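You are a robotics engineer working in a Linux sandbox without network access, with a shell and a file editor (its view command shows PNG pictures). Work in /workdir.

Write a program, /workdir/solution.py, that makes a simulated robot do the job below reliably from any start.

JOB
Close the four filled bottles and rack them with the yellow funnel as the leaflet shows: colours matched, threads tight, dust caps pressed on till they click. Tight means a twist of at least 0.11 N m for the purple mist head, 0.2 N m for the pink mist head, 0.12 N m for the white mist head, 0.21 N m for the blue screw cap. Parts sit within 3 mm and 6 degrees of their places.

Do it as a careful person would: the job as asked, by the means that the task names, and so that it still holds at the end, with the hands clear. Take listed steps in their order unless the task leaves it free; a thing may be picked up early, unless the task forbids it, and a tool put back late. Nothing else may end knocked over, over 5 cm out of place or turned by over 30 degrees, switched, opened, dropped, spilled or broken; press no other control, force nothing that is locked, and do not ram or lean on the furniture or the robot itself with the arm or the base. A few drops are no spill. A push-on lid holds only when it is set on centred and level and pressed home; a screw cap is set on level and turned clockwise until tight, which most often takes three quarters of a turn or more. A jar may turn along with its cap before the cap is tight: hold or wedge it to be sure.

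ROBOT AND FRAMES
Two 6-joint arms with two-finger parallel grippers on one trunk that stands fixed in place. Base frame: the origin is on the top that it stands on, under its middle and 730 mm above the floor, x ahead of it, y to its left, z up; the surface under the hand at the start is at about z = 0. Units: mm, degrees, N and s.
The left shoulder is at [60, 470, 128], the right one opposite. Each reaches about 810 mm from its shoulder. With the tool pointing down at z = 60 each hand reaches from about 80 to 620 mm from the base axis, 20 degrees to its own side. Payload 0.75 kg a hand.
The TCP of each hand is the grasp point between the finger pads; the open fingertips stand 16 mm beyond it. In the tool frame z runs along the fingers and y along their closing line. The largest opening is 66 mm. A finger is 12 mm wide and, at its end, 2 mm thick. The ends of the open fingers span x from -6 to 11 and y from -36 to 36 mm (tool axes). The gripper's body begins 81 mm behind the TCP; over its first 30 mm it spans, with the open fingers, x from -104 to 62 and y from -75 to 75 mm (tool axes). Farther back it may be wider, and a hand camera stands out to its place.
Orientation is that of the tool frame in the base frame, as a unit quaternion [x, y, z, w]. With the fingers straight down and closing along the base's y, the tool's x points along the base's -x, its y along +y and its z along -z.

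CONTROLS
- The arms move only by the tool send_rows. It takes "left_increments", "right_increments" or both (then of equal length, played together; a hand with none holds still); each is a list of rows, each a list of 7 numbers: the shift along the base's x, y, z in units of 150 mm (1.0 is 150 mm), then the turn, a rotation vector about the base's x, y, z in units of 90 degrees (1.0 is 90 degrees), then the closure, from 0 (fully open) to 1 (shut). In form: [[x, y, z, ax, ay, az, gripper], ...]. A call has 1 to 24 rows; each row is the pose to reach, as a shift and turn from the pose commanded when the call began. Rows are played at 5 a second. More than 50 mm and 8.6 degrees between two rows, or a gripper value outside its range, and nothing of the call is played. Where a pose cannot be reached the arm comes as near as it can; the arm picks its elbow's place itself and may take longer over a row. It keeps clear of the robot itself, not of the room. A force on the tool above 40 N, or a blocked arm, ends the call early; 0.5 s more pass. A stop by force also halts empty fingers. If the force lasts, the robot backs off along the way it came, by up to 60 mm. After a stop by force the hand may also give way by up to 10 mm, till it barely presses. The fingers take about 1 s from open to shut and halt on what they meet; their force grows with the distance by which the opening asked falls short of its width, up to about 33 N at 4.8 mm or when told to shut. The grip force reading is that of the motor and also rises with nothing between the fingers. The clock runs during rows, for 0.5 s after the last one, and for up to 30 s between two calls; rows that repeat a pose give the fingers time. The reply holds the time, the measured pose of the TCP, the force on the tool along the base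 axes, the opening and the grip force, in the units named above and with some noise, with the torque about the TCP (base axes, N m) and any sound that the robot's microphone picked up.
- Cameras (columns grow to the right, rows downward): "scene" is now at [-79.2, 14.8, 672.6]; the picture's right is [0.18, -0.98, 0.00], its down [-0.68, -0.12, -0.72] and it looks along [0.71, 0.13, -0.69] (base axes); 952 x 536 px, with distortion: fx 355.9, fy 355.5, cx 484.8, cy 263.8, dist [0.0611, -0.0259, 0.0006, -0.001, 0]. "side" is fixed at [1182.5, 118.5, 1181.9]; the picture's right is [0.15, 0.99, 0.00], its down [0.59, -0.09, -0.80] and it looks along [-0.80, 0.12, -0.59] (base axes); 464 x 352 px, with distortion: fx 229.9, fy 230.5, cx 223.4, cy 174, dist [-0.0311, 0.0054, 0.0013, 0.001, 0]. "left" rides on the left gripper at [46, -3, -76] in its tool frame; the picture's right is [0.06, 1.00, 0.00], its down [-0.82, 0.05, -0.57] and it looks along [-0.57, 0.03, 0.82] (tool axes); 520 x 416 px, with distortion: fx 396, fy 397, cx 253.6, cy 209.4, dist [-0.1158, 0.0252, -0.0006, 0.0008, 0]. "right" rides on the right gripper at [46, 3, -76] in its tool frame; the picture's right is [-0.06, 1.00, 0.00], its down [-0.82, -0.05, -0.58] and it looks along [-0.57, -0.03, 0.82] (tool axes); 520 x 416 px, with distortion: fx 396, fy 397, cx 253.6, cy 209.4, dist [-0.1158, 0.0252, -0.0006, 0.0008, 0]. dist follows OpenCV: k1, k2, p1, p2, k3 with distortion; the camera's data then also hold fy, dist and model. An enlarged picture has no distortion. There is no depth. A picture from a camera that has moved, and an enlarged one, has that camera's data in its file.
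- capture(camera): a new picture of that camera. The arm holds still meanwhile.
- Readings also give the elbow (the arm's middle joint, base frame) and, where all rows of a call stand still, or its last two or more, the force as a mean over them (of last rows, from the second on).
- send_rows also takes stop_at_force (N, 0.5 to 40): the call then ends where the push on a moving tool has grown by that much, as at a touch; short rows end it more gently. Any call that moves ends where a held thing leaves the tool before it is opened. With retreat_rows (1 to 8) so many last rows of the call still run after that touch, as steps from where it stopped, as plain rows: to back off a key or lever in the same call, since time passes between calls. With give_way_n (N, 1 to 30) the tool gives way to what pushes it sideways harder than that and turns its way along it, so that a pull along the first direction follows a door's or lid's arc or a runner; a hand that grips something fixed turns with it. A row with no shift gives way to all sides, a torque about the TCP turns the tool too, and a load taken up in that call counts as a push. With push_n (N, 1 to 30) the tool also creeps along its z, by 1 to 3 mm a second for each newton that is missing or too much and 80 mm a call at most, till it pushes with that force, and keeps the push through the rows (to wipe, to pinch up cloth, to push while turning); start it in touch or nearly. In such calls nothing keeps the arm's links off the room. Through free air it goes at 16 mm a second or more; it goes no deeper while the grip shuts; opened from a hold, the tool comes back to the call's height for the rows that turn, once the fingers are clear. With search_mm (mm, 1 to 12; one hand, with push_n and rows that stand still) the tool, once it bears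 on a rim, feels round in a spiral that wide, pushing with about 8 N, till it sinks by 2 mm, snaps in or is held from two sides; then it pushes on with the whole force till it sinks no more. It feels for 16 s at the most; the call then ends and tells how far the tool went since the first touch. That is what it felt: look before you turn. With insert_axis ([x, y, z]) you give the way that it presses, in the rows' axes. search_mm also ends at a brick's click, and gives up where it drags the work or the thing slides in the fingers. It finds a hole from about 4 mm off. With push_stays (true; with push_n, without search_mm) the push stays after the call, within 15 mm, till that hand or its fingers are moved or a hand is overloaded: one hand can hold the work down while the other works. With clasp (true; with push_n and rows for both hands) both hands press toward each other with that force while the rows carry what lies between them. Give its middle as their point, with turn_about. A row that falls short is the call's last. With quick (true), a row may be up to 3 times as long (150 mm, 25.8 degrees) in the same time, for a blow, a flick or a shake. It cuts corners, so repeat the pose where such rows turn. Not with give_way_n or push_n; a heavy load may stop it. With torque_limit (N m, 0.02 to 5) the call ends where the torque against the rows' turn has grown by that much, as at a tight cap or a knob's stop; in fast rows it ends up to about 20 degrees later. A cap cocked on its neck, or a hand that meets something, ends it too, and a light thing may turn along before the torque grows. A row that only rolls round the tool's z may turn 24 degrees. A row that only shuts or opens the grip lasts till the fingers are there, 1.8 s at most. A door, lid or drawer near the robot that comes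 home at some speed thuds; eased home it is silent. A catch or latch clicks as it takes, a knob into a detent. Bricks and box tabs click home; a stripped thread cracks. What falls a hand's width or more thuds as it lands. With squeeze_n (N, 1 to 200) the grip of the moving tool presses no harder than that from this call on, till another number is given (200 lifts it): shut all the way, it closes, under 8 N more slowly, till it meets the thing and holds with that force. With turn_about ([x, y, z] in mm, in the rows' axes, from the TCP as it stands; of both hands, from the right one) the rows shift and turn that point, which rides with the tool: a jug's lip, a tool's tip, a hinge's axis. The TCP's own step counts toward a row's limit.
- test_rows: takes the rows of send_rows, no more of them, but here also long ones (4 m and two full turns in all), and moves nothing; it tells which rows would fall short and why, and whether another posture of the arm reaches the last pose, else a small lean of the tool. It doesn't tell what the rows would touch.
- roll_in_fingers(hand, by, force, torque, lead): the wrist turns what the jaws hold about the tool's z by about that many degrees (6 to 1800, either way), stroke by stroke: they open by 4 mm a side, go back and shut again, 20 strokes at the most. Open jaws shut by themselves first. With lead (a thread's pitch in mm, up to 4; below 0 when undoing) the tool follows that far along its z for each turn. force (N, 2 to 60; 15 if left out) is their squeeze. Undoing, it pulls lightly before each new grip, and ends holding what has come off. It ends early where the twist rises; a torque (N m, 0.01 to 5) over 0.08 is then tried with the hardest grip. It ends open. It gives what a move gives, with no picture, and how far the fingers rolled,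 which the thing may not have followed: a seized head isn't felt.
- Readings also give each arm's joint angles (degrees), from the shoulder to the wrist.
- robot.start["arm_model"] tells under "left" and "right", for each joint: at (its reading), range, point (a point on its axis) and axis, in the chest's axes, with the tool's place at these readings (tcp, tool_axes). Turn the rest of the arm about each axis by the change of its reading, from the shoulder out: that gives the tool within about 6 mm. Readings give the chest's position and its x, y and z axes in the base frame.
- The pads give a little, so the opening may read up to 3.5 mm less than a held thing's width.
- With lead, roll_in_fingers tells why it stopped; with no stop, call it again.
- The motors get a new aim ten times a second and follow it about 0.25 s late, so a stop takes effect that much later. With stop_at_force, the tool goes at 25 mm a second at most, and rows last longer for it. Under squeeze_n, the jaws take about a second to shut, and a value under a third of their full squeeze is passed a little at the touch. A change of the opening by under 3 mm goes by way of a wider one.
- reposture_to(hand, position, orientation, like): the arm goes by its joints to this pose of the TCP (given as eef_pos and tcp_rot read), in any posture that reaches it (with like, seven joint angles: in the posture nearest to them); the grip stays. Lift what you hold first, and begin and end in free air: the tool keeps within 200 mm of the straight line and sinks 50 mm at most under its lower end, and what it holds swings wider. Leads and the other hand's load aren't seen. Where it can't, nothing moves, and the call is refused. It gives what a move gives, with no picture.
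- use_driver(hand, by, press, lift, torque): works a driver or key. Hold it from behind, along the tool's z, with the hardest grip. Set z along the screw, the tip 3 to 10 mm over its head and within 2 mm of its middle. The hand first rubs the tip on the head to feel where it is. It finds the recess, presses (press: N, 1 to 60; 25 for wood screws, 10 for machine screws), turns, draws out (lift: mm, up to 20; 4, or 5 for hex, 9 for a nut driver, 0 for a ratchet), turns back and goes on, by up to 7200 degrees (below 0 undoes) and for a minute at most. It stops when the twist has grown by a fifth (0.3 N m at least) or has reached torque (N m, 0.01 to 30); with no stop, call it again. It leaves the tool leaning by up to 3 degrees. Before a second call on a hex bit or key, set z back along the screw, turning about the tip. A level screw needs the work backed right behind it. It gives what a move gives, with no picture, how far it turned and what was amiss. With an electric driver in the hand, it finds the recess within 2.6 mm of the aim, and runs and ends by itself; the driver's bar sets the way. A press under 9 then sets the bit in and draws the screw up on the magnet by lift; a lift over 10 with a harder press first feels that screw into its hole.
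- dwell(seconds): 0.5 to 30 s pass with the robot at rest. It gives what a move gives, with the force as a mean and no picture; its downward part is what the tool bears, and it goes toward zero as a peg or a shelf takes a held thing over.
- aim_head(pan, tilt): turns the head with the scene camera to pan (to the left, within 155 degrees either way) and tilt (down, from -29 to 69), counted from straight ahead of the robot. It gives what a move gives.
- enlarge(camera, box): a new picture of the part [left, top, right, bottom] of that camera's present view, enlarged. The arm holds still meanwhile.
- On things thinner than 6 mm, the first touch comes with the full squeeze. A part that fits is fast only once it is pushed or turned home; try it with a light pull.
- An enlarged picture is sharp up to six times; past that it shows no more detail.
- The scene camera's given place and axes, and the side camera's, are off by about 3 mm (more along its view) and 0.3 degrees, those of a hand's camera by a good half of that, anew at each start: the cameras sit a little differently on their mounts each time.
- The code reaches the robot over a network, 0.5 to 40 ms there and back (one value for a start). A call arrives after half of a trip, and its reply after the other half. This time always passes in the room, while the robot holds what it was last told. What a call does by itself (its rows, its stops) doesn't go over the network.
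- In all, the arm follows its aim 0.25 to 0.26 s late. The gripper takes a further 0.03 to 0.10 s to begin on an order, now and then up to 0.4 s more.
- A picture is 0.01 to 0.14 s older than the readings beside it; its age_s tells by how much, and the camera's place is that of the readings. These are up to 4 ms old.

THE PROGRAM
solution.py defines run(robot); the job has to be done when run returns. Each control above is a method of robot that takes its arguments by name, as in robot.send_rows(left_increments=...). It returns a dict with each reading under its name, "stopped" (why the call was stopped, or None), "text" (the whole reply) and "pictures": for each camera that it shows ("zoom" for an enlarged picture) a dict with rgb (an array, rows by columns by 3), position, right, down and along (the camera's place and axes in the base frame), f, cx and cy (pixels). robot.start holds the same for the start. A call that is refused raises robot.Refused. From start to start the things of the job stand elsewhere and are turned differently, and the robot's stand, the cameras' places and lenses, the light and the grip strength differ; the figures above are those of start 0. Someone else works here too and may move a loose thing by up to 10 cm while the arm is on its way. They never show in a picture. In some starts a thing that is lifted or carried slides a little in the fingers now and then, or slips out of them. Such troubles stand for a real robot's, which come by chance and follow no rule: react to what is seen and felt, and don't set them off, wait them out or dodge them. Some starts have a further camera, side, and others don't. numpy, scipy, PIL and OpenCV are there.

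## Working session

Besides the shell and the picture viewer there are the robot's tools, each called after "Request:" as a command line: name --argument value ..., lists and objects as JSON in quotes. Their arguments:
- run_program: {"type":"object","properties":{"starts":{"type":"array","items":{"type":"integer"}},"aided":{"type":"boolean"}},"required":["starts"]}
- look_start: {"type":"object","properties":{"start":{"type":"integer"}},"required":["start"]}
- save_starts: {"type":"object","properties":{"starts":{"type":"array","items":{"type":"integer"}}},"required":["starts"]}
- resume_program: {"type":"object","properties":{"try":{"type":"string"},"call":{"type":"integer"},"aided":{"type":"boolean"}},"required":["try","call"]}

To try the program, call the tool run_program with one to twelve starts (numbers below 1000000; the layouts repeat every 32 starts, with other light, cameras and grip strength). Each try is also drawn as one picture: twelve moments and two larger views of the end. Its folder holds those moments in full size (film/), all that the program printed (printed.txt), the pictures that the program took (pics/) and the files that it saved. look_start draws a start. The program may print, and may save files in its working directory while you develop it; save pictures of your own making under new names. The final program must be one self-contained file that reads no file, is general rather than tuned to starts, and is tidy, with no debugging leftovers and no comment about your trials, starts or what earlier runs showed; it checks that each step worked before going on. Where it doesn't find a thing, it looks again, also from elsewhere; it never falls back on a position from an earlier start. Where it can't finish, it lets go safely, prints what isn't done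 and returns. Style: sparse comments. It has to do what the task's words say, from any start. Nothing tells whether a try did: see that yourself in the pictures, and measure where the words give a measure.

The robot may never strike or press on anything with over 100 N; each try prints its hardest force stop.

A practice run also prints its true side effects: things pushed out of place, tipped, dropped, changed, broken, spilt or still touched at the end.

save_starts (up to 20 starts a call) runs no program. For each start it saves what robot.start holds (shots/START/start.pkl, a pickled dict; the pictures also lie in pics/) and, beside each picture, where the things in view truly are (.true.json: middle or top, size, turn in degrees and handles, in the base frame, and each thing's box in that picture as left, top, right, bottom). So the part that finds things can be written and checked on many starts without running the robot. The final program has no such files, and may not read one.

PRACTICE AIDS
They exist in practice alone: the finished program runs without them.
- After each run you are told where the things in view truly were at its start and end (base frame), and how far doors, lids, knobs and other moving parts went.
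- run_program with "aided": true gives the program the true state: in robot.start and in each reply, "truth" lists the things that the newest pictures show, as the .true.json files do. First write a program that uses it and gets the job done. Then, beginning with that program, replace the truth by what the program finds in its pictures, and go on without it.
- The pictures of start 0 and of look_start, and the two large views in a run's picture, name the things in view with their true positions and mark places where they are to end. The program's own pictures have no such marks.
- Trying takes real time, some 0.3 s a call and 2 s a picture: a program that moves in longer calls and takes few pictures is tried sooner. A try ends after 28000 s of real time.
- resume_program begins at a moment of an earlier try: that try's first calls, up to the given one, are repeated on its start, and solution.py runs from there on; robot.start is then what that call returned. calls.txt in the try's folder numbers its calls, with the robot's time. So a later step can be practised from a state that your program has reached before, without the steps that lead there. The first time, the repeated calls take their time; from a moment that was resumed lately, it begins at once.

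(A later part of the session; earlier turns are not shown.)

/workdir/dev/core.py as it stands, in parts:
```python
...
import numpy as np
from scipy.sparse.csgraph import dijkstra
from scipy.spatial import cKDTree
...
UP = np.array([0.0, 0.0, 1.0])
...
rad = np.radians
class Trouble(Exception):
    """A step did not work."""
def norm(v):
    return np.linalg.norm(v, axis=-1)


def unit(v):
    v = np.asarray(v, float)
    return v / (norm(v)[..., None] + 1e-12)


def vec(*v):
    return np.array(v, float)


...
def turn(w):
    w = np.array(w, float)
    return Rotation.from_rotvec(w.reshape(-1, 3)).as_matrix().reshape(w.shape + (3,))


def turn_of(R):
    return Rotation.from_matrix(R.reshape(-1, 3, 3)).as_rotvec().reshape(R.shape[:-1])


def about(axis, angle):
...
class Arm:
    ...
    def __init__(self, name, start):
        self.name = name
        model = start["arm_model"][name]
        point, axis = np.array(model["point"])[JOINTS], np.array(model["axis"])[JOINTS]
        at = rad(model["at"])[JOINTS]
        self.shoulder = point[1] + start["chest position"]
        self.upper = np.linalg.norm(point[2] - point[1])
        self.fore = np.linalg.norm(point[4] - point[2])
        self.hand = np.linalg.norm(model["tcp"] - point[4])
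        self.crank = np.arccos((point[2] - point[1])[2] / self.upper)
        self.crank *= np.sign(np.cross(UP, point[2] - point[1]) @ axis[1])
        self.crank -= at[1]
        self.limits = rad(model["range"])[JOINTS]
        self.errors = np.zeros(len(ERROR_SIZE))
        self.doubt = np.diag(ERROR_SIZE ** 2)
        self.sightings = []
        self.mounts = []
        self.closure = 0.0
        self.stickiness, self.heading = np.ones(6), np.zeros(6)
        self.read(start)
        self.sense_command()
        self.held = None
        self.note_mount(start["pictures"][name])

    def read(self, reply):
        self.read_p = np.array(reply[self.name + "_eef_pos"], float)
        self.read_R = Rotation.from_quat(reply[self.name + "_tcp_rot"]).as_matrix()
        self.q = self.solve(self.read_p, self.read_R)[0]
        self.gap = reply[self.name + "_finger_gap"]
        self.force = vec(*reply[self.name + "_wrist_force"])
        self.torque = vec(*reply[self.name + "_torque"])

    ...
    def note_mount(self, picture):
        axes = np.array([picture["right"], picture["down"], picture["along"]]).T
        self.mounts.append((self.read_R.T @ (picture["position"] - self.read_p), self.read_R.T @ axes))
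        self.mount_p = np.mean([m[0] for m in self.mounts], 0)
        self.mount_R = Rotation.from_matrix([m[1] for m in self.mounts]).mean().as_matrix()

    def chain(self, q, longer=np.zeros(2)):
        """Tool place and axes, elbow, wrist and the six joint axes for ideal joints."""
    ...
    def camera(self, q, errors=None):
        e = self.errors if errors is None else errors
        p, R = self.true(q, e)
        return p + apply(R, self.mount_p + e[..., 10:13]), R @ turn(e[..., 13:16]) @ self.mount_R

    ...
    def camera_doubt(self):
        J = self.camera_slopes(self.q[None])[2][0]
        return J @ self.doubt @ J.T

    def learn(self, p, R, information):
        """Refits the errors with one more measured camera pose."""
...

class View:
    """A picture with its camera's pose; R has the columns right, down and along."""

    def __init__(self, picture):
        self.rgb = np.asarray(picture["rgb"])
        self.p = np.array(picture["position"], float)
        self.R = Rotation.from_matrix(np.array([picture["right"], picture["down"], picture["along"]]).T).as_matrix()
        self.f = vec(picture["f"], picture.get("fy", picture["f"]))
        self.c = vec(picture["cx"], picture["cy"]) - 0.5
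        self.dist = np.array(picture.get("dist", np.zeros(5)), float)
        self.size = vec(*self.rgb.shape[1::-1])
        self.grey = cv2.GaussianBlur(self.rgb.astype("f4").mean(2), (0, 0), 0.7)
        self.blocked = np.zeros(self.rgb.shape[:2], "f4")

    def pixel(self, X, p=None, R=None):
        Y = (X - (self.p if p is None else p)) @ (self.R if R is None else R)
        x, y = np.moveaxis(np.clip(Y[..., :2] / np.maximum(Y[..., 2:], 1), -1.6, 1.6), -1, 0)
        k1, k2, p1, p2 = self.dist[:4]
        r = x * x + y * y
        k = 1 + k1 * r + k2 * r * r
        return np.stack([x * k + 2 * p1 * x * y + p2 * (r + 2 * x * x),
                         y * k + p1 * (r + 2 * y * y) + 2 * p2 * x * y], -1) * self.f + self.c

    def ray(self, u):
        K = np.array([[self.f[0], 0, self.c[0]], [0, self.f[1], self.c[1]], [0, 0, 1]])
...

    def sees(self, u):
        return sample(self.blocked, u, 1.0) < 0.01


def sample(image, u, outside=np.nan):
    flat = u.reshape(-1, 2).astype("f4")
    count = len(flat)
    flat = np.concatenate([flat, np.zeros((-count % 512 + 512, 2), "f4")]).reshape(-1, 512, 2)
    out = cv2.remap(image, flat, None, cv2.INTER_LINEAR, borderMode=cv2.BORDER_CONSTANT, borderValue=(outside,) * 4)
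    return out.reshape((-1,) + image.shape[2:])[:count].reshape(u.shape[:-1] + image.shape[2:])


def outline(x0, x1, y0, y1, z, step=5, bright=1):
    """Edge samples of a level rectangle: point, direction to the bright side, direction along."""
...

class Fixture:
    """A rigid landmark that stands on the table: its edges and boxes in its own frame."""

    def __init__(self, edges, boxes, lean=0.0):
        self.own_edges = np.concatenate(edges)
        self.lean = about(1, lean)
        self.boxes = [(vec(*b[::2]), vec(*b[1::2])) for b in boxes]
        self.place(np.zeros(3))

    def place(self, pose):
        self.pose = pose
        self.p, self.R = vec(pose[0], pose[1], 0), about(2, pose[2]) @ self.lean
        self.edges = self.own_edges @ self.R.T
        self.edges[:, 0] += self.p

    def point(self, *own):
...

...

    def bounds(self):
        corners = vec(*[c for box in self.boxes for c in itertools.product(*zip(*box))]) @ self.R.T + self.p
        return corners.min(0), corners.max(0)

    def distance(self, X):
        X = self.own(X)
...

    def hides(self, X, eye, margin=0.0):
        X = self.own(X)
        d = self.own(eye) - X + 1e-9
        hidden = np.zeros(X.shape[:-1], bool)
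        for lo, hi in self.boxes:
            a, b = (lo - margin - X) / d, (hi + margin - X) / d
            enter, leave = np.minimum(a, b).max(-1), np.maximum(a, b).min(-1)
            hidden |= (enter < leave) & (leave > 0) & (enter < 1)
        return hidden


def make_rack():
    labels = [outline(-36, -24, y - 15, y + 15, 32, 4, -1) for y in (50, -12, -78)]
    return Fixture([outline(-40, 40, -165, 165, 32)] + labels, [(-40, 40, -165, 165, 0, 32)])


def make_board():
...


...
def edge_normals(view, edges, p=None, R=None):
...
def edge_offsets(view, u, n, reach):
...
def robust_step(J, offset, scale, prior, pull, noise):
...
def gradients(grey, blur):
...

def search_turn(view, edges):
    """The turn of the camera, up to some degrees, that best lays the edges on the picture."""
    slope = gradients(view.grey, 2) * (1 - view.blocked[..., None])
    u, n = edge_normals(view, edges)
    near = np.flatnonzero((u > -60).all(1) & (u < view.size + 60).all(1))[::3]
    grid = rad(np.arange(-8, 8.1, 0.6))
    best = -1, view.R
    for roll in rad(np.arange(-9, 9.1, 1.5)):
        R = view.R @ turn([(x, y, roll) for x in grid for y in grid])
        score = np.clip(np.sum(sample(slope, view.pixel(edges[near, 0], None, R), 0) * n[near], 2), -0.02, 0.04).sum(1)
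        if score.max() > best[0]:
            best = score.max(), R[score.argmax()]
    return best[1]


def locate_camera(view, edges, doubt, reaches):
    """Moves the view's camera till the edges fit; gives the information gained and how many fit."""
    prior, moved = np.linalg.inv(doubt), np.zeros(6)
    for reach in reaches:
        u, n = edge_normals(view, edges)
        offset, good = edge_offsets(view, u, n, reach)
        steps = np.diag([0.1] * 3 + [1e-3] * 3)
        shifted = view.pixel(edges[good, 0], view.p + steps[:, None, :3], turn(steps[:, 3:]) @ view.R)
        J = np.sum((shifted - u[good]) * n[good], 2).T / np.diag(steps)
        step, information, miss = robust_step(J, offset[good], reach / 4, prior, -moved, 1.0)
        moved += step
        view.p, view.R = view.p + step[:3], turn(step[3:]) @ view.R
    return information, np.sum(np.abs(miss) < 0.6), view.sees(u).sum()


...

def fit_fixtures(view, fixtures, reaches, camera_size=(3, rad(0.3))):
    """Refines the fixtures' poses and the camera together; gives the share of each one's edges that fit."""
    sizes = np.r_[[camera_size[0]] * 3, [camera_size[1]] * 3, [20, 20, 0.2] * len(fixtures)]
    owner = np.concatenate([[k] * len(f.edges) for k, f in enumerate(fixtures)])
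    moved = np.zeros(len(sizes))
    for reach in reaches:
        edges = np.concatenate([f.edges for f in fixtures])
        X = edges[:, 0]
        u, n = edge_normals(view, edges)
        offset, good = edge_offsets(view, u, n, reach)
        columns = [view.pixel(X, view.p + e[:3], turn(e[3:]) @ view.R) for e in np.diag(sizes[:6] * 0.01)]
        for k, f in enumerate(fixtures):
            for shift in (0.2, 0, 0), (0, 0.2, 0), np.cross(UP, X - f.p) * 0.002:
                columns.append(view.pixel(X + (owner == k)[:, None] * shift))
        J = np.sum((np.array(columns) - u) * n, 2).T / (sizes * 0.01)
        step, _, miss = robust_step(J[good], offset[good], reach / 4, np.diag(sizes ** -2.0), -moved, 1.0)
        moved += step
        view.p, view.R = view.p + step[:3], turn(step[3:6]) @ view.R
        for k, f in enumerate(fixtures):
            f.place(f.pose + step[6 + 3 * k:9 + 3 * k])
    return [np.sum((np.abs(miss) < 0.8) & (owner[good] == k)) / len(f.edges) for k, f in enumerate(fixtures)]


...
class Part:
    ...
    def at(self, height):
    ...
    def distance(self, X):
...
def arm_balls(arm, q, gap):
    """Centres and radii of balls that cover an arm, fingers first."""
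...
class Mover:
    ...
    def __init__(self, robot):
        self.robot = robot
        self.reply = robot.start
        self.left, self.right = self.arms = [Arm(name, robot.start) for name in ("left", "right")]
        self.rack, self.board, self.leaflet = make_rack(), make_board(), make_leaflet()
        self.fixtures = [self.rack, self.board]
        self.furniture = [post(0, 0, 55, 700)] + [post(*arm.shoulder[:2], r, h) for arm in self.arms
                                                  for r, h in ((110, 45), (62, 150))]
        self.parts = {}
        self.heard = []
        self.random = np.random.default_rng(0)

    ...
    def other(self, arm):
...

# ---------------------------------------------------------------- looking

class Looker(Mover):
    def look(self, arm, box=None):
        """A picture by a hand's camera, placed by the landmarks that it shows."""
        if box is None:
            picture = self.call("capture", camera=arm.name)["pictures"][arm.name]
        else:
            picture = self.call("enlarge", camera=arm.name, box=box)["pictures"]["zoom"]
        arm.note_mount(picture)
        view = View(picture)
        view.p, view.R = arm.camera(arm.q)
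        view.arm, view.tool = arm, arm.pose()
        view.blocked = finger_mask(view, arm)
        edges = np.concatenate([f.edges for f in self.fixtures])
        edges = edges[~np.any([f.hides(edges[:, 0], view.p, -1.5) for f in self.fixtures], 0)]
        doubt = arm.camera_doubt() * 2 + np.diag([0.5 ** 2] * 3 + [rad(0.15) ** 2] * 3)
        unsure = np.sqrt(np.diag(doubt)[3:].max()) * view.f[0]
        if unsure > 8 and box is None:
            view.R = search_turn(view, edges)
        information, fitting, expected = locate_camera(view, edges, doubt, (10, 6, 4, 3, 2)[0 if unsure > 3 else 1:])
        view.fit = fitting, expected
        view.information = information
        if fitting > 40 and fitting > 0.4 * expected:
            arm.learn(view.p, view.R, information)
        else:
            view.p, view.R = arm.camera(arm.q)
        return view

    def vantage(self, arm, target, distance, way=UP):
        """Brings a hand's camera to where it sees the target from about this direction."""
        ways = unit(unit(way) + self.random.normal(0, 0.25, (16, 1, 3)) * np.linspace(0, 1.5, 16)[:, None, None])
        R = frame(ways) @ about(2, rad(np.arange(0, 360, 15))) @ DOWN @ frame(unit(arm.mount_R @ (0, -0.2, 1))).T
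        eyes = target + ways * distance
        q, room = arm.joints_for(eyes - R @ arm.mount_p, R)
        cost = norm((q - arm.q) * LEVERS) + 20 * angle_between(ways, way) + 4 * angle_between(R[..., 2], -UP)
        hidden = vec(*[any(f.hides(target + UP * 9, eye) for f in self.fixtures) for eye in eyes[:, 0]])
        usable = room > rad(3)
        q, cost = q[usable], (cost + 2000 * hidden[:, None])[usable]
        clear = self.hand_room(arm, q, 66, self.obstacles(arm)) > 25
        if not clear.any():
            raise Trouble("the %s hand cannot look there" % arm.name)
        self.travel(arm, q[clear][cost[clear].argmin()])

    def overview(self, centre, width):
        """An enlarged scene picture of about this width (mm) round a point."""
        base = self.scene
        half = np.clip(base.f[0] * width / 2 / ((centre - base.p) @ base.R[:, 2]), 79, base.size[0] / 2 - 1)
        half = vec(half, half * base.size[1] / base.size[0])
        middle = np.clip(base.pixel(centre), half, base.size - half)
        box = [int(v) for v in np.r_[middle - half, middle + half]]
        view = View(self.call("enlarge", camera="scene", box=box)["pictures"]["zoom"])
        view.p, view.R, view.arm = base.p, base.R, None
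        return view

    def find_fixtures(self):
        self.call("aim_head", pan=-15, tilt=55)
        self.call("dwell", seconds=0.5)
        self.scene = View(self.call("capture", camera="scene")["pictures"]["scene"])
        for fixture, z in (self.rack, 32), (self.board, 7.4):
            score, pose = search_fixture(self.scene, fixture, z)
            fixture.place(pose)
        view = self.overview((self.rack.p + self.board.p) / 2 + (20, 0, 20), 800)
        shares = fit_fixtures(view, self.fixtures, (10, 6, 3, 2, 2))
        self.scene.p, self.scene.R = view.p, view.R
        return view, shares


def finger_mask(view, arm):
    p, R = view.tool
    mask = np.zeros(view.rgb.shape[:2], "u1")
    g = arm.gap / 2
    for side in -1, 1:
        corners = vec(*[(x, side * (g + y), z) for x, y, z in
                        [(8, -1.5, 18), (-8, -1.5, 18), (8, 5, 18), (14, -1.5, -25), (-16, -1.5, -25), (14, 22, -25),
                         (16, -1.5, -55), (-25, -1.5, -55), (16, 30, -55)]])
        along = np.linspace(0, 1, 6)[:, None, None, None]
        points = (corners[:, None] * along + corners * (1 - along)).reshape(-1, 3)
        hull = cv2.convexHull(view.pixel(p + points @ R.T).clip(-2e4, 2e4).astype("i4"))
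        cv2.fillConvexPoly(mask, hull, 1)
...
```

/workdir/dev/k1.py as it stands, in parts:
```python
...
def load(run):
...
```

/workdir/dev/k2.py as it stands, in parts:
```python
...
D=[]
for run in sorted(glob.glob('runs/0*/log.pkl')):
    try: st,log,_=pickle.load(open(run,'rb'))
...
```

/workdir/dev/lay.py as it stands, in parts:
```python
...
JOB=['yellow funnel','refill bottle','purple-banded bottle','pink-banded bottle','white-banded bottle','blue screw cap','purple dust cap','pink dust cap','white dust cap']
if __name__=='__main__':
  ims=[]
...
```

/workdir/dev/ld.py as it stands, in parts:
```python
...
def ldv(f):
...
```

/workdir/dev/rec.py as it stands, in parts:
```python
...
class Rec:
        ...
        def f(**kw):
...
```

```bash
cd /workdir
cat > dev/sv.py <<'E'
from ld import *
import glob
def survey(d):
    S=pickle.load(open(d+'/survey.pkl','rb')); S['views']=[(v['tag'],ldv(v),v) for v in S['views']]; return S
RUNS=sorted(glob.glob('runs/021_*'))
def bgr(v): return np.ascontiguousarray(v.rgb[...,::-1])
def tile(ims,cols,w,out='/tmp/a.jpg'):
    ims=[cv2.resize(i,(w,int(i.shape[0]*w/i.shape[1])),interpolation=cv2.INTER_AREA if w<i.shape[1] else cv2.INTER_CUBIC) for i in ims]
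    while len(ims)%cols: ims.append(ims[-1]*0)
    rows=[]
    for k in range(0,len(ims),cols):
        H=max(i.shape[0] for i in ims[k:k+cols]); rows.append(np.hstack([cv2.copyMakeBorder(i,0,H-i.shape[0],0,0,0) for i in ims[k:k+cols]]))
    cv2.imwrite(out,np.vstack(rows))
E
./py -c "
from sv import *
S=survey('runs/021_start63'); r,b=make_rack(),make_board(); r.place(S['rack']); b.place(S['board']); print(S['rack'],S['board']); ims=[]
for t,v,d in S['views']:
    if t in('hand','over') or t.startswith('close '):
        im=bgr(v)
        for u in v.pixel(np.vstack([r.edges[:,0],b.edges[:,0]])): cv2.circle(im,tuple(int(x) for x in u.round()),1,(0,0,255),-1)
        ims.append(im)
tile(ims,3,520)
"; head -3 runs/021_start63/out.txt
```

```text
[ 209.7  -143.84    0.  ] [ 364.22 -143.76    0.  ]
7 #6 scene  w21
7 #6 over  w21
7 #6 [np.float64(0.9776785714285714), np.float64(0.8562091503267973)] [ 209.7  -143.84    0.  ] [ 364.22 -143.76    0.  ] [-0.3  -3.84  0.  ]
```

View /tmp/a.jpg

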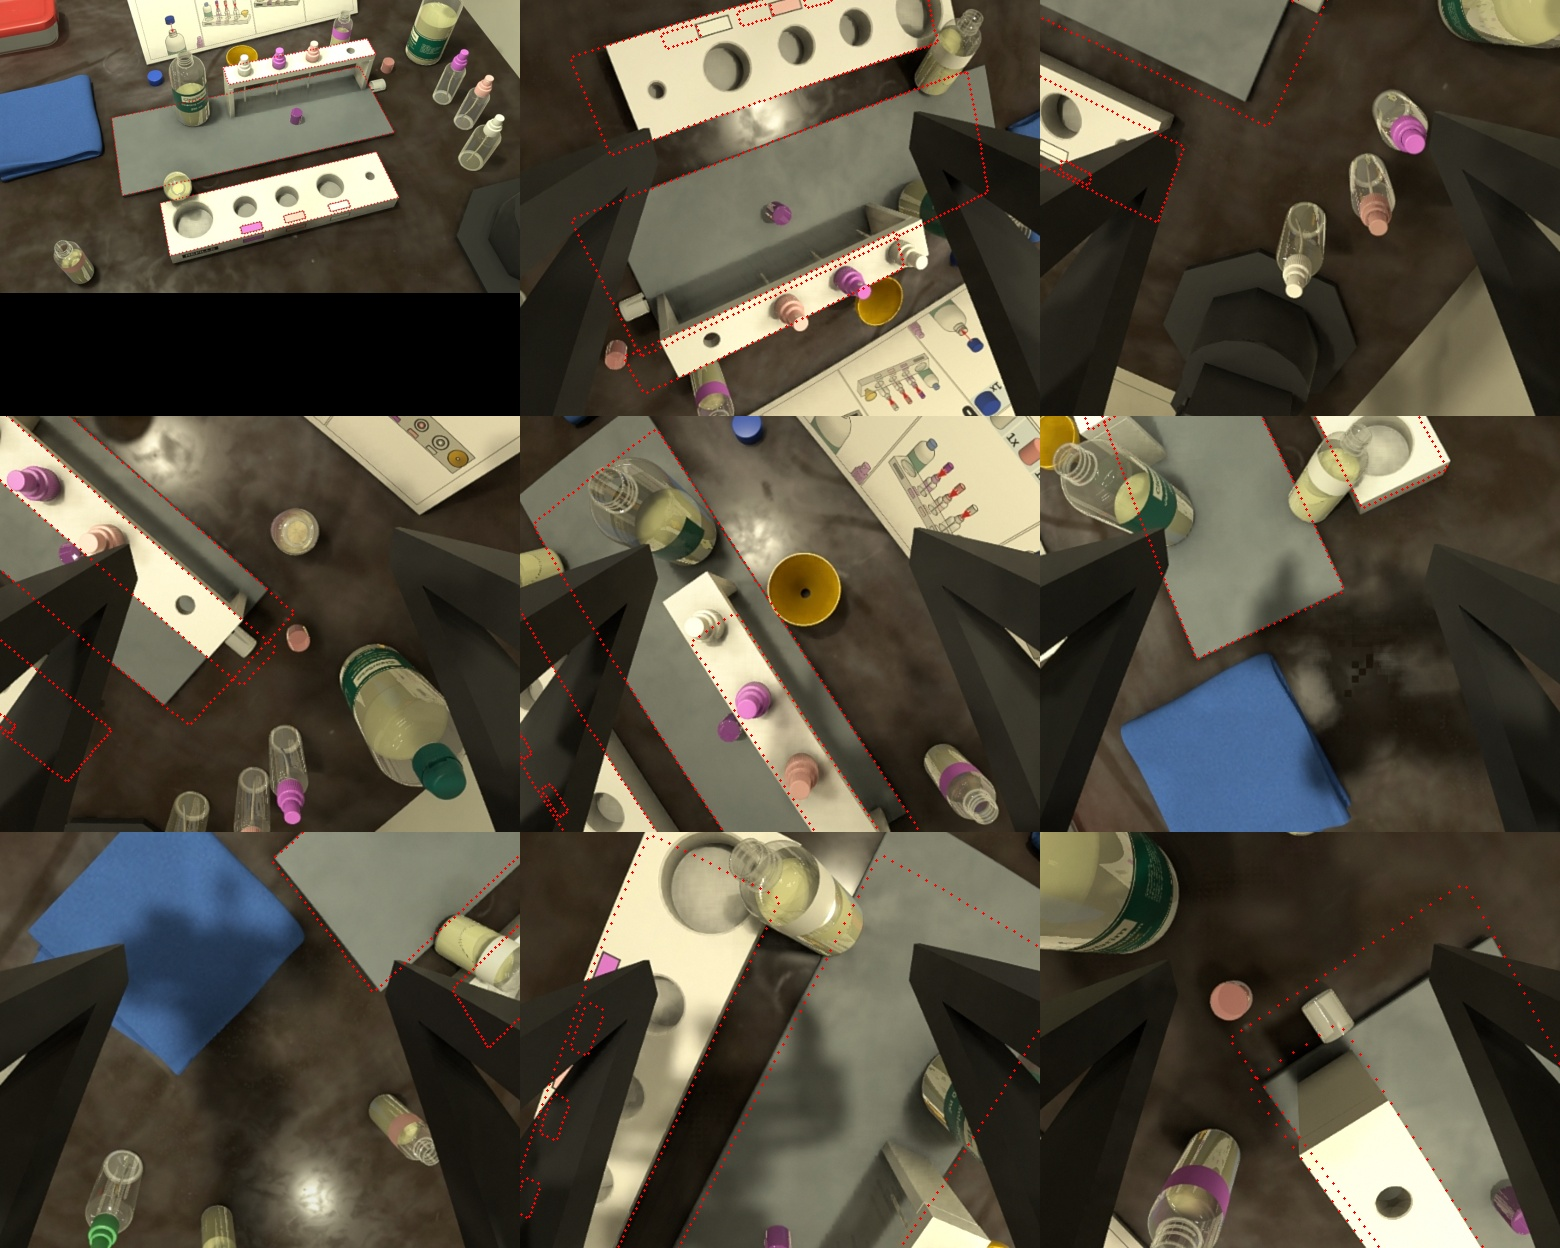

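```bash
cd /workdir && ./py -c "
from sv import *
ims=[]
for d in RUNS[:9]:
  S=survey(d)
  for t,v,_ in S['views']:
    if t.startswith('closez'):
        T=S['truth'][t[7:]]; u=v.pixel(vec(*T['centre'])+S['off']).astype(int); h=int(v.f[0]*(60 if 'bottle' in t else 28)/norm(v.p-T['centre']))
        im=cv2.getRectSubPix(bgr(v),(2*h,2*h),tuple(map(float,u))); im=cv2.resize(im,(260,260),interpolation=cv2.INTER_CUBIC); cv2.putText(im,d[-2:]+' t%d y%d'%(T['tilt'],T['yaw']),(2,12),0,.45,(0,255,255)); ims.append(im)
tile(ims,6,260)
"
```

```text
(no output)
```

View /tmp/a.jpg

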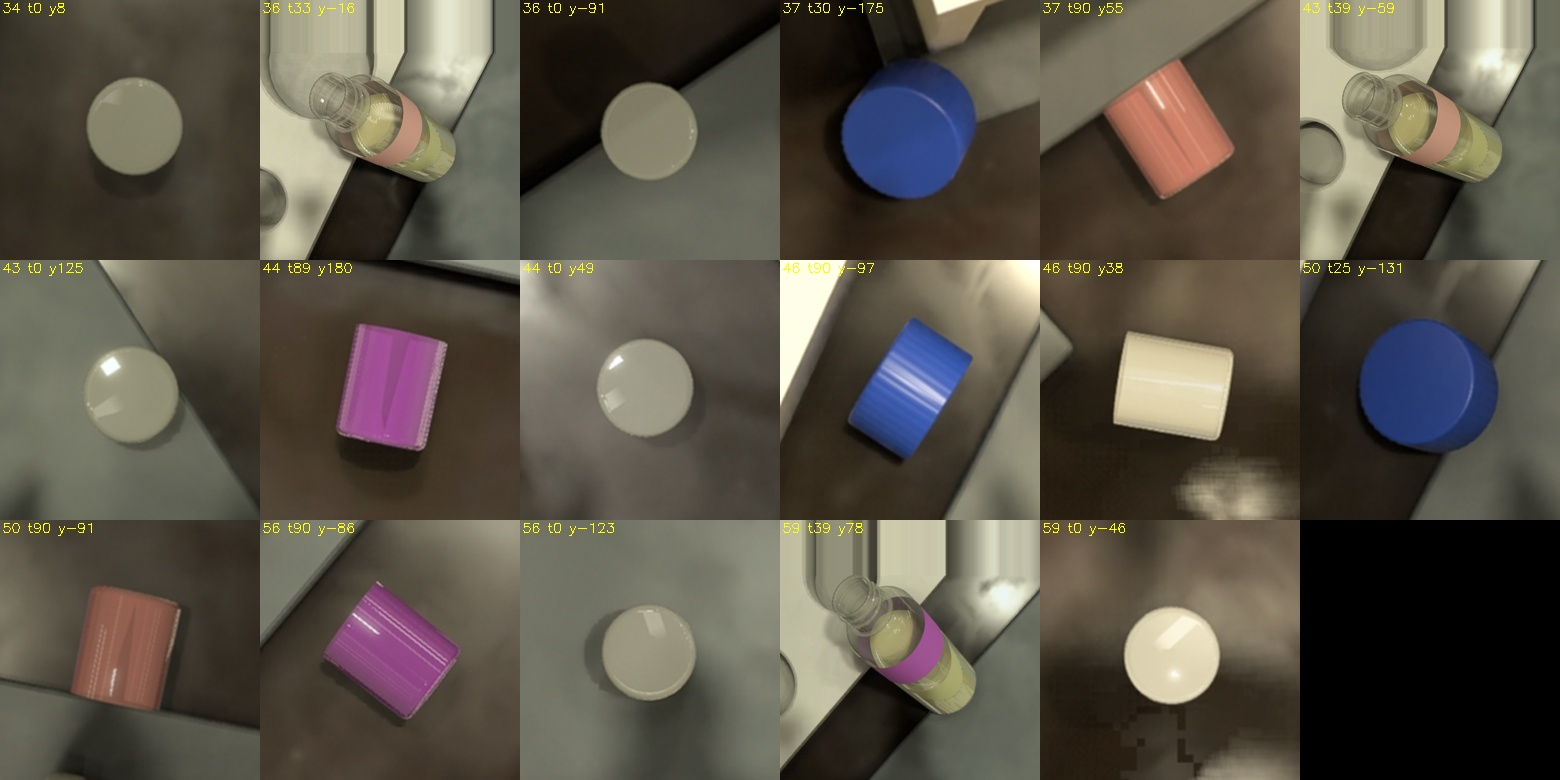

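```bash
cd /workdir && python3 - <<'E'
s=open('src/20_view.py').read()
a=s.index('class View:'); b=s.index('    def pixel(')
s=s[:a]+'''class View:
    """A picture with its camera's pose; R has the columns right, down and along."""

    def __init__(self, picture):
        self.rgb = np.asarray(picture["rgb"])
        self.p = np.array(picture["position"], float)
        self.R = Rotation.from_matrix(np.array([picture["right"], picture["down"], picture["along"]]).T).as_matrix()
        self.f = vec(picture["f"], picture.get("fy", picture["f"]))
        self.c = vec(picture["cx"], picture["cy"]) - 0.5
        self.dist = np.array(picture.get("dist", np.zeros(5)), float)
        self.size = vec(*self.rgb.shape[1::-1])
        self.soft = cv2.GaussianBlur(self.rgb.astype("f4"), (0, 0), 0.7)
        self.grey = self.soft.mean(2)
        self.blocked = np.zeros(self.rgb.shape[:2], "f4")
        self.tones = None

'''+s[b:]
s=s.replace('''    def sees(self, u):
        return sample(self.blocked, u, 1.0) < 0.01
''','''    def sees(self, u):
        return sample(self.blocked, u, 1.0) < 0.01

    def scale(self, X):
        """Pixels to the millimetre at these points."""
        return self.f[0] / np.maximum((X - self.p) @ self.R[:, 2], 10)

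    def block(self, points):
        cv2.fillConvexPoly(self.blocked, cv2.convexHull(self.pixel(points).reshape(-1, 2).astype("i4")), 1.0)
''')
s=s.replace('''class Fixture:''','''def hole(x, y, z, radius):
    out = about(2, np.linspace(0, 2 * np.pi, int(radius) + 8, endpoint=False))
    return np.stack([out[:, :, 0] * radius + (x, y, z), out[:, :, 0], out[:, :, 1]], 1)


class Fixture:''')
s=s.replace('''def make_rack():
    labels = [outline(-36, -24, y - 15, y + 15, 32, 4, -1) for y in (50, -12, -78)]
    return Fixture([outline(-40, 40, -165, 165, 32)] + labels, [(-40, 40, -165, 165, 0, 32)])
''','''RACK_HOLES = {"refill": (125, 27.5), "purple": (50, 16.6), "pink": (-12, 16.6), "white": (-78, 19.7),
              "yellow": (-140, 6.5)}
STAND_HOLES = 0, -55, -110, -175


def make_rack():
    labels = [outline(-36, -24, y - 15, y + 15, 32, 4, -1) for y in (50, -12, -78)]
    holes = [hole(4, y, 31.3, radius + 0.6) for y, radius in RACK_HOLES.values()]
    return Fixture([outline(-40, 40, -165, 165, 32)] + labels + holes, [(-40, 40, -165, 165, 0, 32)])
''')
a=s.index('def search_turn'); b=s.index('def fit_fixtures')
s=s[:a]+'''def edge_support(slope, u, n):
    return np.clip(np.sum(sample(slope, u, 0) * n, -1), -0.02, 0.04)


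def best_apart(scores, places, apart, count):
    """Indices of the best scores whose places lie some way from each other."""
    scores, chosen = np.array(scores, float), []
    while len(chosen) < count and np.isfinite(scores.max()):
        chosen.append(scores.argmax())
        scores[norm(places - places[chosen[-1]]) < apart] = -np.inf
    return chosen


def likely_turns(view, edges):
    """Turns of the camera, up to some degrees, that lay the edges well on the picture."""
    slope = gradients(view.grey, 2.5) * (1 - view.blocked[..., None])
    u, n = edge_normals(view, edges)
    near = np.flatnonzero((u > -80).all(1) & (u < view.size + 80).all(1))[::3]
    pan = np.arange(-12, 12.1, 0.75)
    turns = rad(list(itertools.product(pan, pan, np.arange(-10, 10.1, 2))))
    R = view.R @ turn(turns)
    support = edge_support(slope, view.pixel(edges[near, 0], None, R), n[near]) @ (edges[near, 2, :2] ** 2)
    return R[best_apart(np.sqrt(support.clip(0)).sum(1), turns * (1, 1, 0.4), rad(2), 8)]


def locate_camera(view, edges, doubt, reaches):
    """Moves the view's camera till the edges fit. Gives the information gained, how many edges fit,
    and the share of the expected information that they give in the worst direction."""
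    prior, start_p, start_R = np.linalg.inv(doubt), view.expected[0], view.expected[1]
    for reach in reaches:
        u, n = edge_normals(view, edges)
        offset, good = edge_offsets(view, u, n, reach)
        steps = np.diag([0.1] * 3 + [1e-3] * 3)
        shifted = view.pixel(edges[:, 0], view.p + steps[:, None, :3], turn(steps[:, 3:]) @ view.R)
        J = np.sum((shifted - u) * n, 2).T / np.diag(steps)
        pull = np.r_[start_p - view.p, turn_of(start_R @ view.R.T)]
        step, information, miss = robust_step(J[good], offset[good], reach / 4, prior, pull, 1.0)
        view.p, view.R = view.p + step[:3], turn(step[3:]) @ view.R
    fitting, seen = J[good][np.abs(miss) < 0.7], J[view.sees(u)]
    share = eigh(fitting.T @ fitting + prior, seen.T @ seen + prior, eigvals_only=True)[0]
    return information, len(fitting), share


def search_fixture(view, fixture, xs, ys):
    """Likely poses of a fixture from its edges, anywhere on a grid of places."""
    slope = gradients(view.grey, 2)
    places = vec(*itertools.product(xs, ys, [0]))
    poses, scores = [], []
    for yaw in rad(np.arange(-21, 21.1, 3)):
        fixture.place(vec(0, 0, yaw))
        edges = fixture.edges[::max(1, len(fixture.edges) // 50) | 1]
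        X = places[:, None] + edges[:, 0]
        u = view.pixel(X)
        n = unit(view.pixel(X + edges[:, 1]) - u)
        scores.append(np.sqrt((edge_support(slope, u, n) @ edges[:, 2, 1::-1] ** 2).clip(0)).sum(1))
        poses.append(places + UP * yaw)
    poses = np.concatenate(poses)
    return poses[best_apart(np.concatenate(scores), poses[:, :2], 20, 4)]


'''+s[b:]
s=s.replace('''def fit_fixtures(view, fixtures, reaches, camera_size=(3, rad(0.3))):
    """Refines the fixtures' poses and the camera together; gives the share of each one's edges that fit."""
    sizes = np.r_[[camera_size[0]] * 3, [camera_size[1]] * 3, [20, 20, 0.2] * len(fixtures)]
    owner = np.concatenate([[k] * len(f.edges) for k, f in enumerate(fixtures)])
''','''def fit_fixtures(view, fixtures, reaches, camera_doubt, hidden=lambda X: False):
    """Refines the fixtures' poses and the camera together; gives the share of each one's edges that fit."""
    sizes = np.r_[vec(3, 3, 3, *rad([0.3] * 3)) * camera_doubt, [20, 20, 0.2] * len(fixtures)]
    owner = np.concatenate([[k] * len(f.edges) for k, f in enumerate(fixtures)])
    shown = ~np.asarray(hidden(np.concatenate([f.edges[:, 0] for f in fixtures])))
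''')
s=s.replace('''        offset, good = edge_offsets(view, u, n, reach)
        columns''','''        offset, good = edge_offsets(view, u, n, reach)
        good &= shown
        columns''')
open('src/20_view.py','w').write(s)
s=open('src/00_head.py').read()
s=s.replace('from scipy.sparse','from scipy.linalg import eigh\nfrom scipy.sparse')
open('src/00_head.py','w').write(s)

s=open('src/25_parts.py').read()
s=s.replace('''    def bounds(self):
        ends =''','''    def hides(self, X, eye, margin=0.0):
        middle, size = self.at(self.shape.height / 2), np.hypot(self.shape.height / 2, self.shape.radius) + margin
        way = unit(eye - X)
        nearest = np.sum((middle - X) * way, -1)
        hidden = norm(X + way * nearest[..., None] - middle) < size
        steps = (nearest[hidden][:, None] + np.arange(-size, size, 7)).clip(0)
        hidden[hidden] = (self.distance(X[hidden][:, None] + way[hidden][:, None] * steps[..., None]) < margin).any(1)
        return hidden

    def bounds(self):
        ends =''')
open('src/25_parts.py','w').write(s)

s=open('src/40_look.py').read()
a=s.index('    def vantage'); b=s.index('    def overview')
van=s[a:b]
s='''# ---------------------------------------------------------------- looking

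BALL = unit(list(itertools.product((-1, -0.5, 0.5, 1), repeat=3)))


def block_fingers(view, arm):
    p, R = arm.pose()
    corners = vec((8, -1.5, 18), (-8, -1.5, 18), (8, 5, 18), (14, -1.5, -25), (-16, -1.5, -25), (14, 22, -25),
                  (16, -1.5, -55), (-25, -1.5, -55), (16, 30, -55)) + (0, arm.gap / 2, 0)
    along = np.linspace(0, 1, 6)[:, None, None, None]
    for side in -1, 1:
        view.block(p + ((corners[:, None] * along + corners * (1 - along)) * (1, side, 1)) @ R.T)


def block_arm(view, arm):
    centres, radii = arm_balls(arm, arm.q, arm.gap)
    fingers = centres[radii == 0]
    groups = [fingers[side::2, None] + BALL * 3 for side in (0, 1)]
    groups += [centres[k] + BALL * (radii[k] * 1.15 + 5) for k in np.flatnonzero(radii)]
    for points in groups:
        if ((points - view.p) @ view.R[:, 2]).min() > 20:
            view.block(points)


class Looker(Mover):
    def hidden(self, X, eye, skip=()):
        """Which points lie behind something known."""
        hidden = np.zeros(X.shape[:-1], bool)
        for fixture in self.fixtures + [self.leaflet]:
            hidden |= fixture.hides(X, eye, -1.5)
        for part in self.parts.values():
            if part.p is not None and part not in skip:
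                hidden |= part.hides(X, eye, 1.5)
        return hidden

    def balance(self, view, camera):
        """Gives the view its tones: brightness, redness and blueness, measured against the mat."""
        X = vec(*[self.board.point(x, y, 8) for x in range(-65, 66, 10) for y in range(-210, 211, 15)])
        u = view.pixel(X)
        u = u[view.sees(u) & ~self.hidden(X, view.p)]
        tones = np.log(view.soft + 6) @ np.array([[1 / 3, 1, 0], [1 / 3, -1, -1], [1 / 3, 0, 1]], "f4")
        if len(u) > 150 or camera not in self.casts:
            self.casts[camera] = np.median(sample(tones, u), 0)
        view.tones = tones - self.casts[camera]

    def look(self, arm, box=None):
        """A picture by a hand's camera, placed by the landmarks that it shows."""
        if box is None:
            picture = self.call("capture", camera=arm.name)["pictures"][arm.name]
        else:
            picture = self.call("enlarge", camera=arm.name, box=box)["pictures"]["zoom"]
        arm.note_mount(picture)
        view = View(picture)
        view.p, view.R = view.expected = arm.camera(arm.q)
        block_fingers(view, arm)
        block_arm(view, self.other(arm))
        edges = np.concatenate([f.edges for f in self.fixtures])
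        edges = edges[~self.hidden(edges[:, 0], view.p)]
        doubt = arm.camera_doubt() * 2 + np.diag([0.5 ** 2] * 3 + [rad(0.15) ** 2] * 3)
        unsure = np.sqrt(np.diag(doubt)[3:].max()) * view.f[0]
        fits = []
        for R in likely_turns(view, edges) if unsure > 8 and box is None else [view.R]:
            view.p, view.R = view.expected[0], R
            fits.append(locate_camera(view, edges, doubt, (12, 9, 6, 4, 3, 2)[0 if unsure > 3 else 2:]) + (view.p, view.R))
        information, fitting, share, p, R = max(fits, key=lambda fit: fit[1] * (fit[2] + 0.3))
        view.fit = fitting, share
        if fitting > 30 and share > 0.25:
            arm.learn(p, R, information)
        view.p, view.R = arm.camera(arm.q)
        self.balance(view, arm.name)
        return view

'''+van+'''    def overview(self, centre, width):
        """An enlarged scene picture of about this width (mm) round a point."""
        base = self.scene
        half = np.clip(base.scale(centre) * width / 2, 79, base.size[0] / 2 - 1)
        half = vec(half, half * base.size[1] / base.size[0])
        middle = np.clip(base.pixel(centre), half, base.size - half)
        box = [int(v) for v in np.r_[middle - half, middle + half]]
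        view = View(self.call("enlarge", camera="scene", box=box)["pictures"]["zoom"])
        view.p, view.R = base.p, base.R
        for arm in self.arms:
            block_arm(view, arm)
        self.balance(view, "scene")
        return view

    def find_fixtures(self):
        self.call("aim_head", pan=-15, tilt=55)
        self.call("dwell", seconds=0.5)
        scene = self.scene = View(self.call("capture", camera="scene")["pictures"]["scene"])
        for fixture, near, far in (self.rack, 100, 600), (self.board, 100, 600), (self.leaflet, 300, 700):
            fits = []
            for pose in search_fixture(scene, fixture, range(near, far, 8), range(-450, 450, 8)):
                fixture.place(pose)
                fits.append((fit_fixtures(scene, [fixture], (6, 4, 3, 2), 0.01)[0], fixture.pose))
            share, pose = max(fits, key=lambda fit: fit[0])
            fixture.place(pose)
            if share < 0.3:
                raise Trouble("the rack, the stand or the leaflet is not in view")
        view = self.overview((self.rack.p + self.board.p) / 2 + (20, 0, 20), 800)
        shares = fit_fixtures(view, self.fixtures, (10, 6, 3, 2, 2), 1)
        scene.p, scene.R = view.p, view.R
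        fit_fixtures(scene, [self.leaflet], (4, 3, 2), 0.01)
        return view, shares


'''
open('src/40_look.py','w').write(s)
s=open('src/30_bot.py').read()
s=s.replace("        self.heard = []\n","        self.casts = {}\n")
open('src/30_bot.py','w').write(s)
E
cat > dev/rep.py <<'E'
# replays the pictures of a survey run through the real code
from sv import *
import core,time
def picture(d,arm=None):
    R,p=d['R'],d['p']
    return dict(rgb=d['rgb'],position=p,right=R[:,0],down=R[:,1],along=R[:,2],f=d['f'][0],fy=d['f'][1],cx=d['c'][0]+.5,cy=d['c'][1]+.5,dist=d['dist'])
def replay(run,cls=None,upto=99):
    S=pickle.load(open(run+'/survey.pkl','rb')); st=S['start']; _,log,_=pickle.load(open(run+'/log.pkl','rb'))
    pics=[(n,kw,r) for n,kw,r in log if n in('capture','enlarge')]; D=S['views']; assert len(pics)==len(D)
    class Fake: start=st
    B=(cls or Looker)(Fake()); k=[0]
    def call(n,**kw):
        if n not in('capture','enlarge'): return {}
        d=D[k[0]]; name,pic=list(pics[k[0]][2]['pictures'].items())[0]; k[0]+=1
        return dict(pictures={name:{**pic,'rgb':d['rgb']}})
    def state(i):
        for a in B.arms: a.q=D[i]['arms'][a.name]['q']; a.gap=D[i]['arms'][a.name]['gap']; a.read_p,a.read_R=a.chain(a.q)[:2]
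    B.call=call; state(0); t=time.time(); v,sh=B.find_fixtures(); B.t_fix=time.time()-t; V=[('scene',B.scene),('over',v)]
    for i in range(2,min(upto,len(D))):
        state(i); tag=D[i]['tag']
        V.append((tag,B.overview(vec(300,0,0),400) if tag=='tile' else B.look(B.left if D[i]['arm']=='left' else B.right,[0] if tag.startswith('closez') else None)))
    S['off']=B.rack.p-(210,round((B.rack.p[1]+90)/50)*50-90,0)
    return B,V,S
if __name__=='__main__':
    for run in RUNS:
        t=time.time(); B,V,S=replay(run); T=S['truth'].get('refill leaflet')
        print(run[-2:],B.rack.pose[:2],B.board.pose[:2],B.leaflet.point(150,0,0),'%.1f'%np.degrees(B.leaflet.pose[2]),T and (T['centre'],T['yaw']),'%.1f %.1f'%(B.t_fix,time.time()-t))
        print('    ',*['%d/%.2f'%v.fit for t,v in V if hasattr(v,'fit')],np.degrees(B.right.errors[:6]).round(1),np.degrees(B.left.errors[:6]).round(1))
E
touch src/99_run.py; ./build.sh; ./py dev/rep.py
```

```text
34 [ 213.14 -141.21] [ 354.47 -150.07] [ 624.03 -168.68  131.19] -2.8 ([640.0, -170.0, 133.0], -93.0) 6.2 8.4
     312/0.77 107/0.59 149/0.77 202/0.50 155/0.88 99/0.76 40/0.82 18/0.92 [ 0.5  0.5 -0.4 -1.6 -1.8 -2. ] [-0.7  0.5 -0.7  3.1  0.3 -0.9]
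36 [ 206.95 -143.83] [ 361.63 -144.08] [623.88 -92.07 131.19] -0.5 ([647.0, -89.0, 133.0], -91.0) 5.3 7.7
     292/0.50 92/0.25 184/0.49 191/0.36 136/0.45 67/0.20 110/0.41 38/0.21 63/0.76 28/0.67 [-0.1  0.   0.   1.2 -2.1  5.9] [-0.6  0.5  0.6  0.8 -0.9  0.3]
37 [ 205.23 -142.45] [ 360.02 -142.73] [623.83 -97.08 131.19] 0.5 ([643.0, -91.0, 133.0], -90.0) 6.3 8.5
     328/0.72 100/0.73 134/0.56 170/0.61 163/0.72 84/0.77 43/0.43 16/0.22 36/0.51 17/0.68 [ 0.3  0.3  0.2 -1.3  0.  -4.6] [ 0.3 -0.3 -0.  -1.3  0.5 -0.6]
43 [ 208.94 -142.27] [ 363.61 -142.68] [ 635.22 -134.42  131.19] -0.5 ([656.0, -132.0, 133.0], -90.0) 6.4 8.3
     312/0.55 104/0.74 180/0.56 209/0.79 133/0.86 76/0.69 123/0.34 40/0.16 55/0.38 18/0.33 [-0.6  0.2 -0.2  1.6  0.1  1.5] [-0.5  0.3 -0.4  2.   1.2 -5.6]
44 [209.56 -89.42] [364.42 -89.14] [ 645.82 -101.86  131.19] 4.6 ([666.0, -102.0, 133.0], -85.0) 5.2 7.1
     321/0.81 125/0.67 153/0.69 194/0.68 166/0.50 126/0.67 36/0.71 17/1.00 37/0.90 6/1.00 [ 0.2  0.3 -0.2 -0.6 -0.6 -2.8] [ 0.2  0.2 -0.1 -1.5  2.2 -1.7]
46 [214.16 -91.54] [369.08 -91.39] [ 620.81 -179.75  131.19] -1.4 ([636.0, -180.0, 133.0], -91.0) 5.7 7.8
     297/0.82 88/0.61 146/0.67 189/0.74 150/0.71 92/0.78 107/0.49 43/0.51 22/0.87 15/0.79 [ 0.6  0.3 -0.5 -1.5  0.3  2.1] [ 0.2  0.4 -0.8  0.1  2.2  1.1]
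50 [ 204.59 -134.57] [ 359.45 -133.86] [ 641.69 -105.94  131.19] 1.1 ([667.0, -114.0, 133.0], -89.0) 6.2 8.7
     389/0.84 88/0.57 196/0.86 198/0.71 135/0.75 86/0.80 112/0.49 27/0.28 68/0.56 21/0.15 [-0.3  0.1 -0.3  2.3  1.3  1.1] [ 0.3 -0.6  0.5  1.1  0.7  0.6]
56 [ 205.32 -142.87] [ 360.15 -143.39] [ 634.03 -246.17  131.19] 3.2 ([647.0, -232.0, 133.0], -88.0) 5.9 8.5
     374/0.57 93/0.57 198/0.84 195/0.55 127/0.81 87/0.70 31/0.06 17/0.58 86/0.71 9/1.00 [-1.   0.3 -0.4  3.1 -0.6  2. ] [-0.9  0.5 -0.3  3.7  0.9  0. ]
59 [ 208.54 -139.35] [ 363.22 -139.24] [ 622.41 -112.05  131.19] -2.9 ([644.0, -115.0, 133.0], -93.0) 5.4 7.6
     298/0.39 77/0.40 135/0.54 172/0.50 121/0.77 79/0.84 143/0.56 43/0.35 9/0.43 1/1.00 [-0.   0.4  0.2  1.1 -0.3  0.7] [-1.6  0.2 -0.6  4.3  0.2 -1.1]
63 [ 209.62 -143.61] [ 364.15 -143.5 ] [ 620.07 -199.    131.19] 5.5 ([656.0, -197.0, 133.0], -86.0) 5.7 7.9
     350/0.56 104/0.59 130/0.72 195/0.63 116/0.31 49/0.28 132/0.36 48/0.35 49/0.63 14/0.68 [-1.  -0.  -0.   4.2  0.8 -0.5] [-0.4  0.5 -0.1  3.4 -2.1 -0.6]
```

```bash
cd /workdir && ./py -c "
from rep import *
ims=[]
for run in (RUNS[0],RUNS[6],RUNS[7],RUNS[9]):
    B,V,S=replay(run,upto=10)
    for t,v in (V[0],V[9]):
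        im=bgr(v); box(im,v,B.leaflet.p,B.leaflet.R,(0,300,-210,210,0,0)); ims.append(im[:250,250:620] if t=='scene' else im)
tile(ims,4,390)
"
```

```text
(no output)
```

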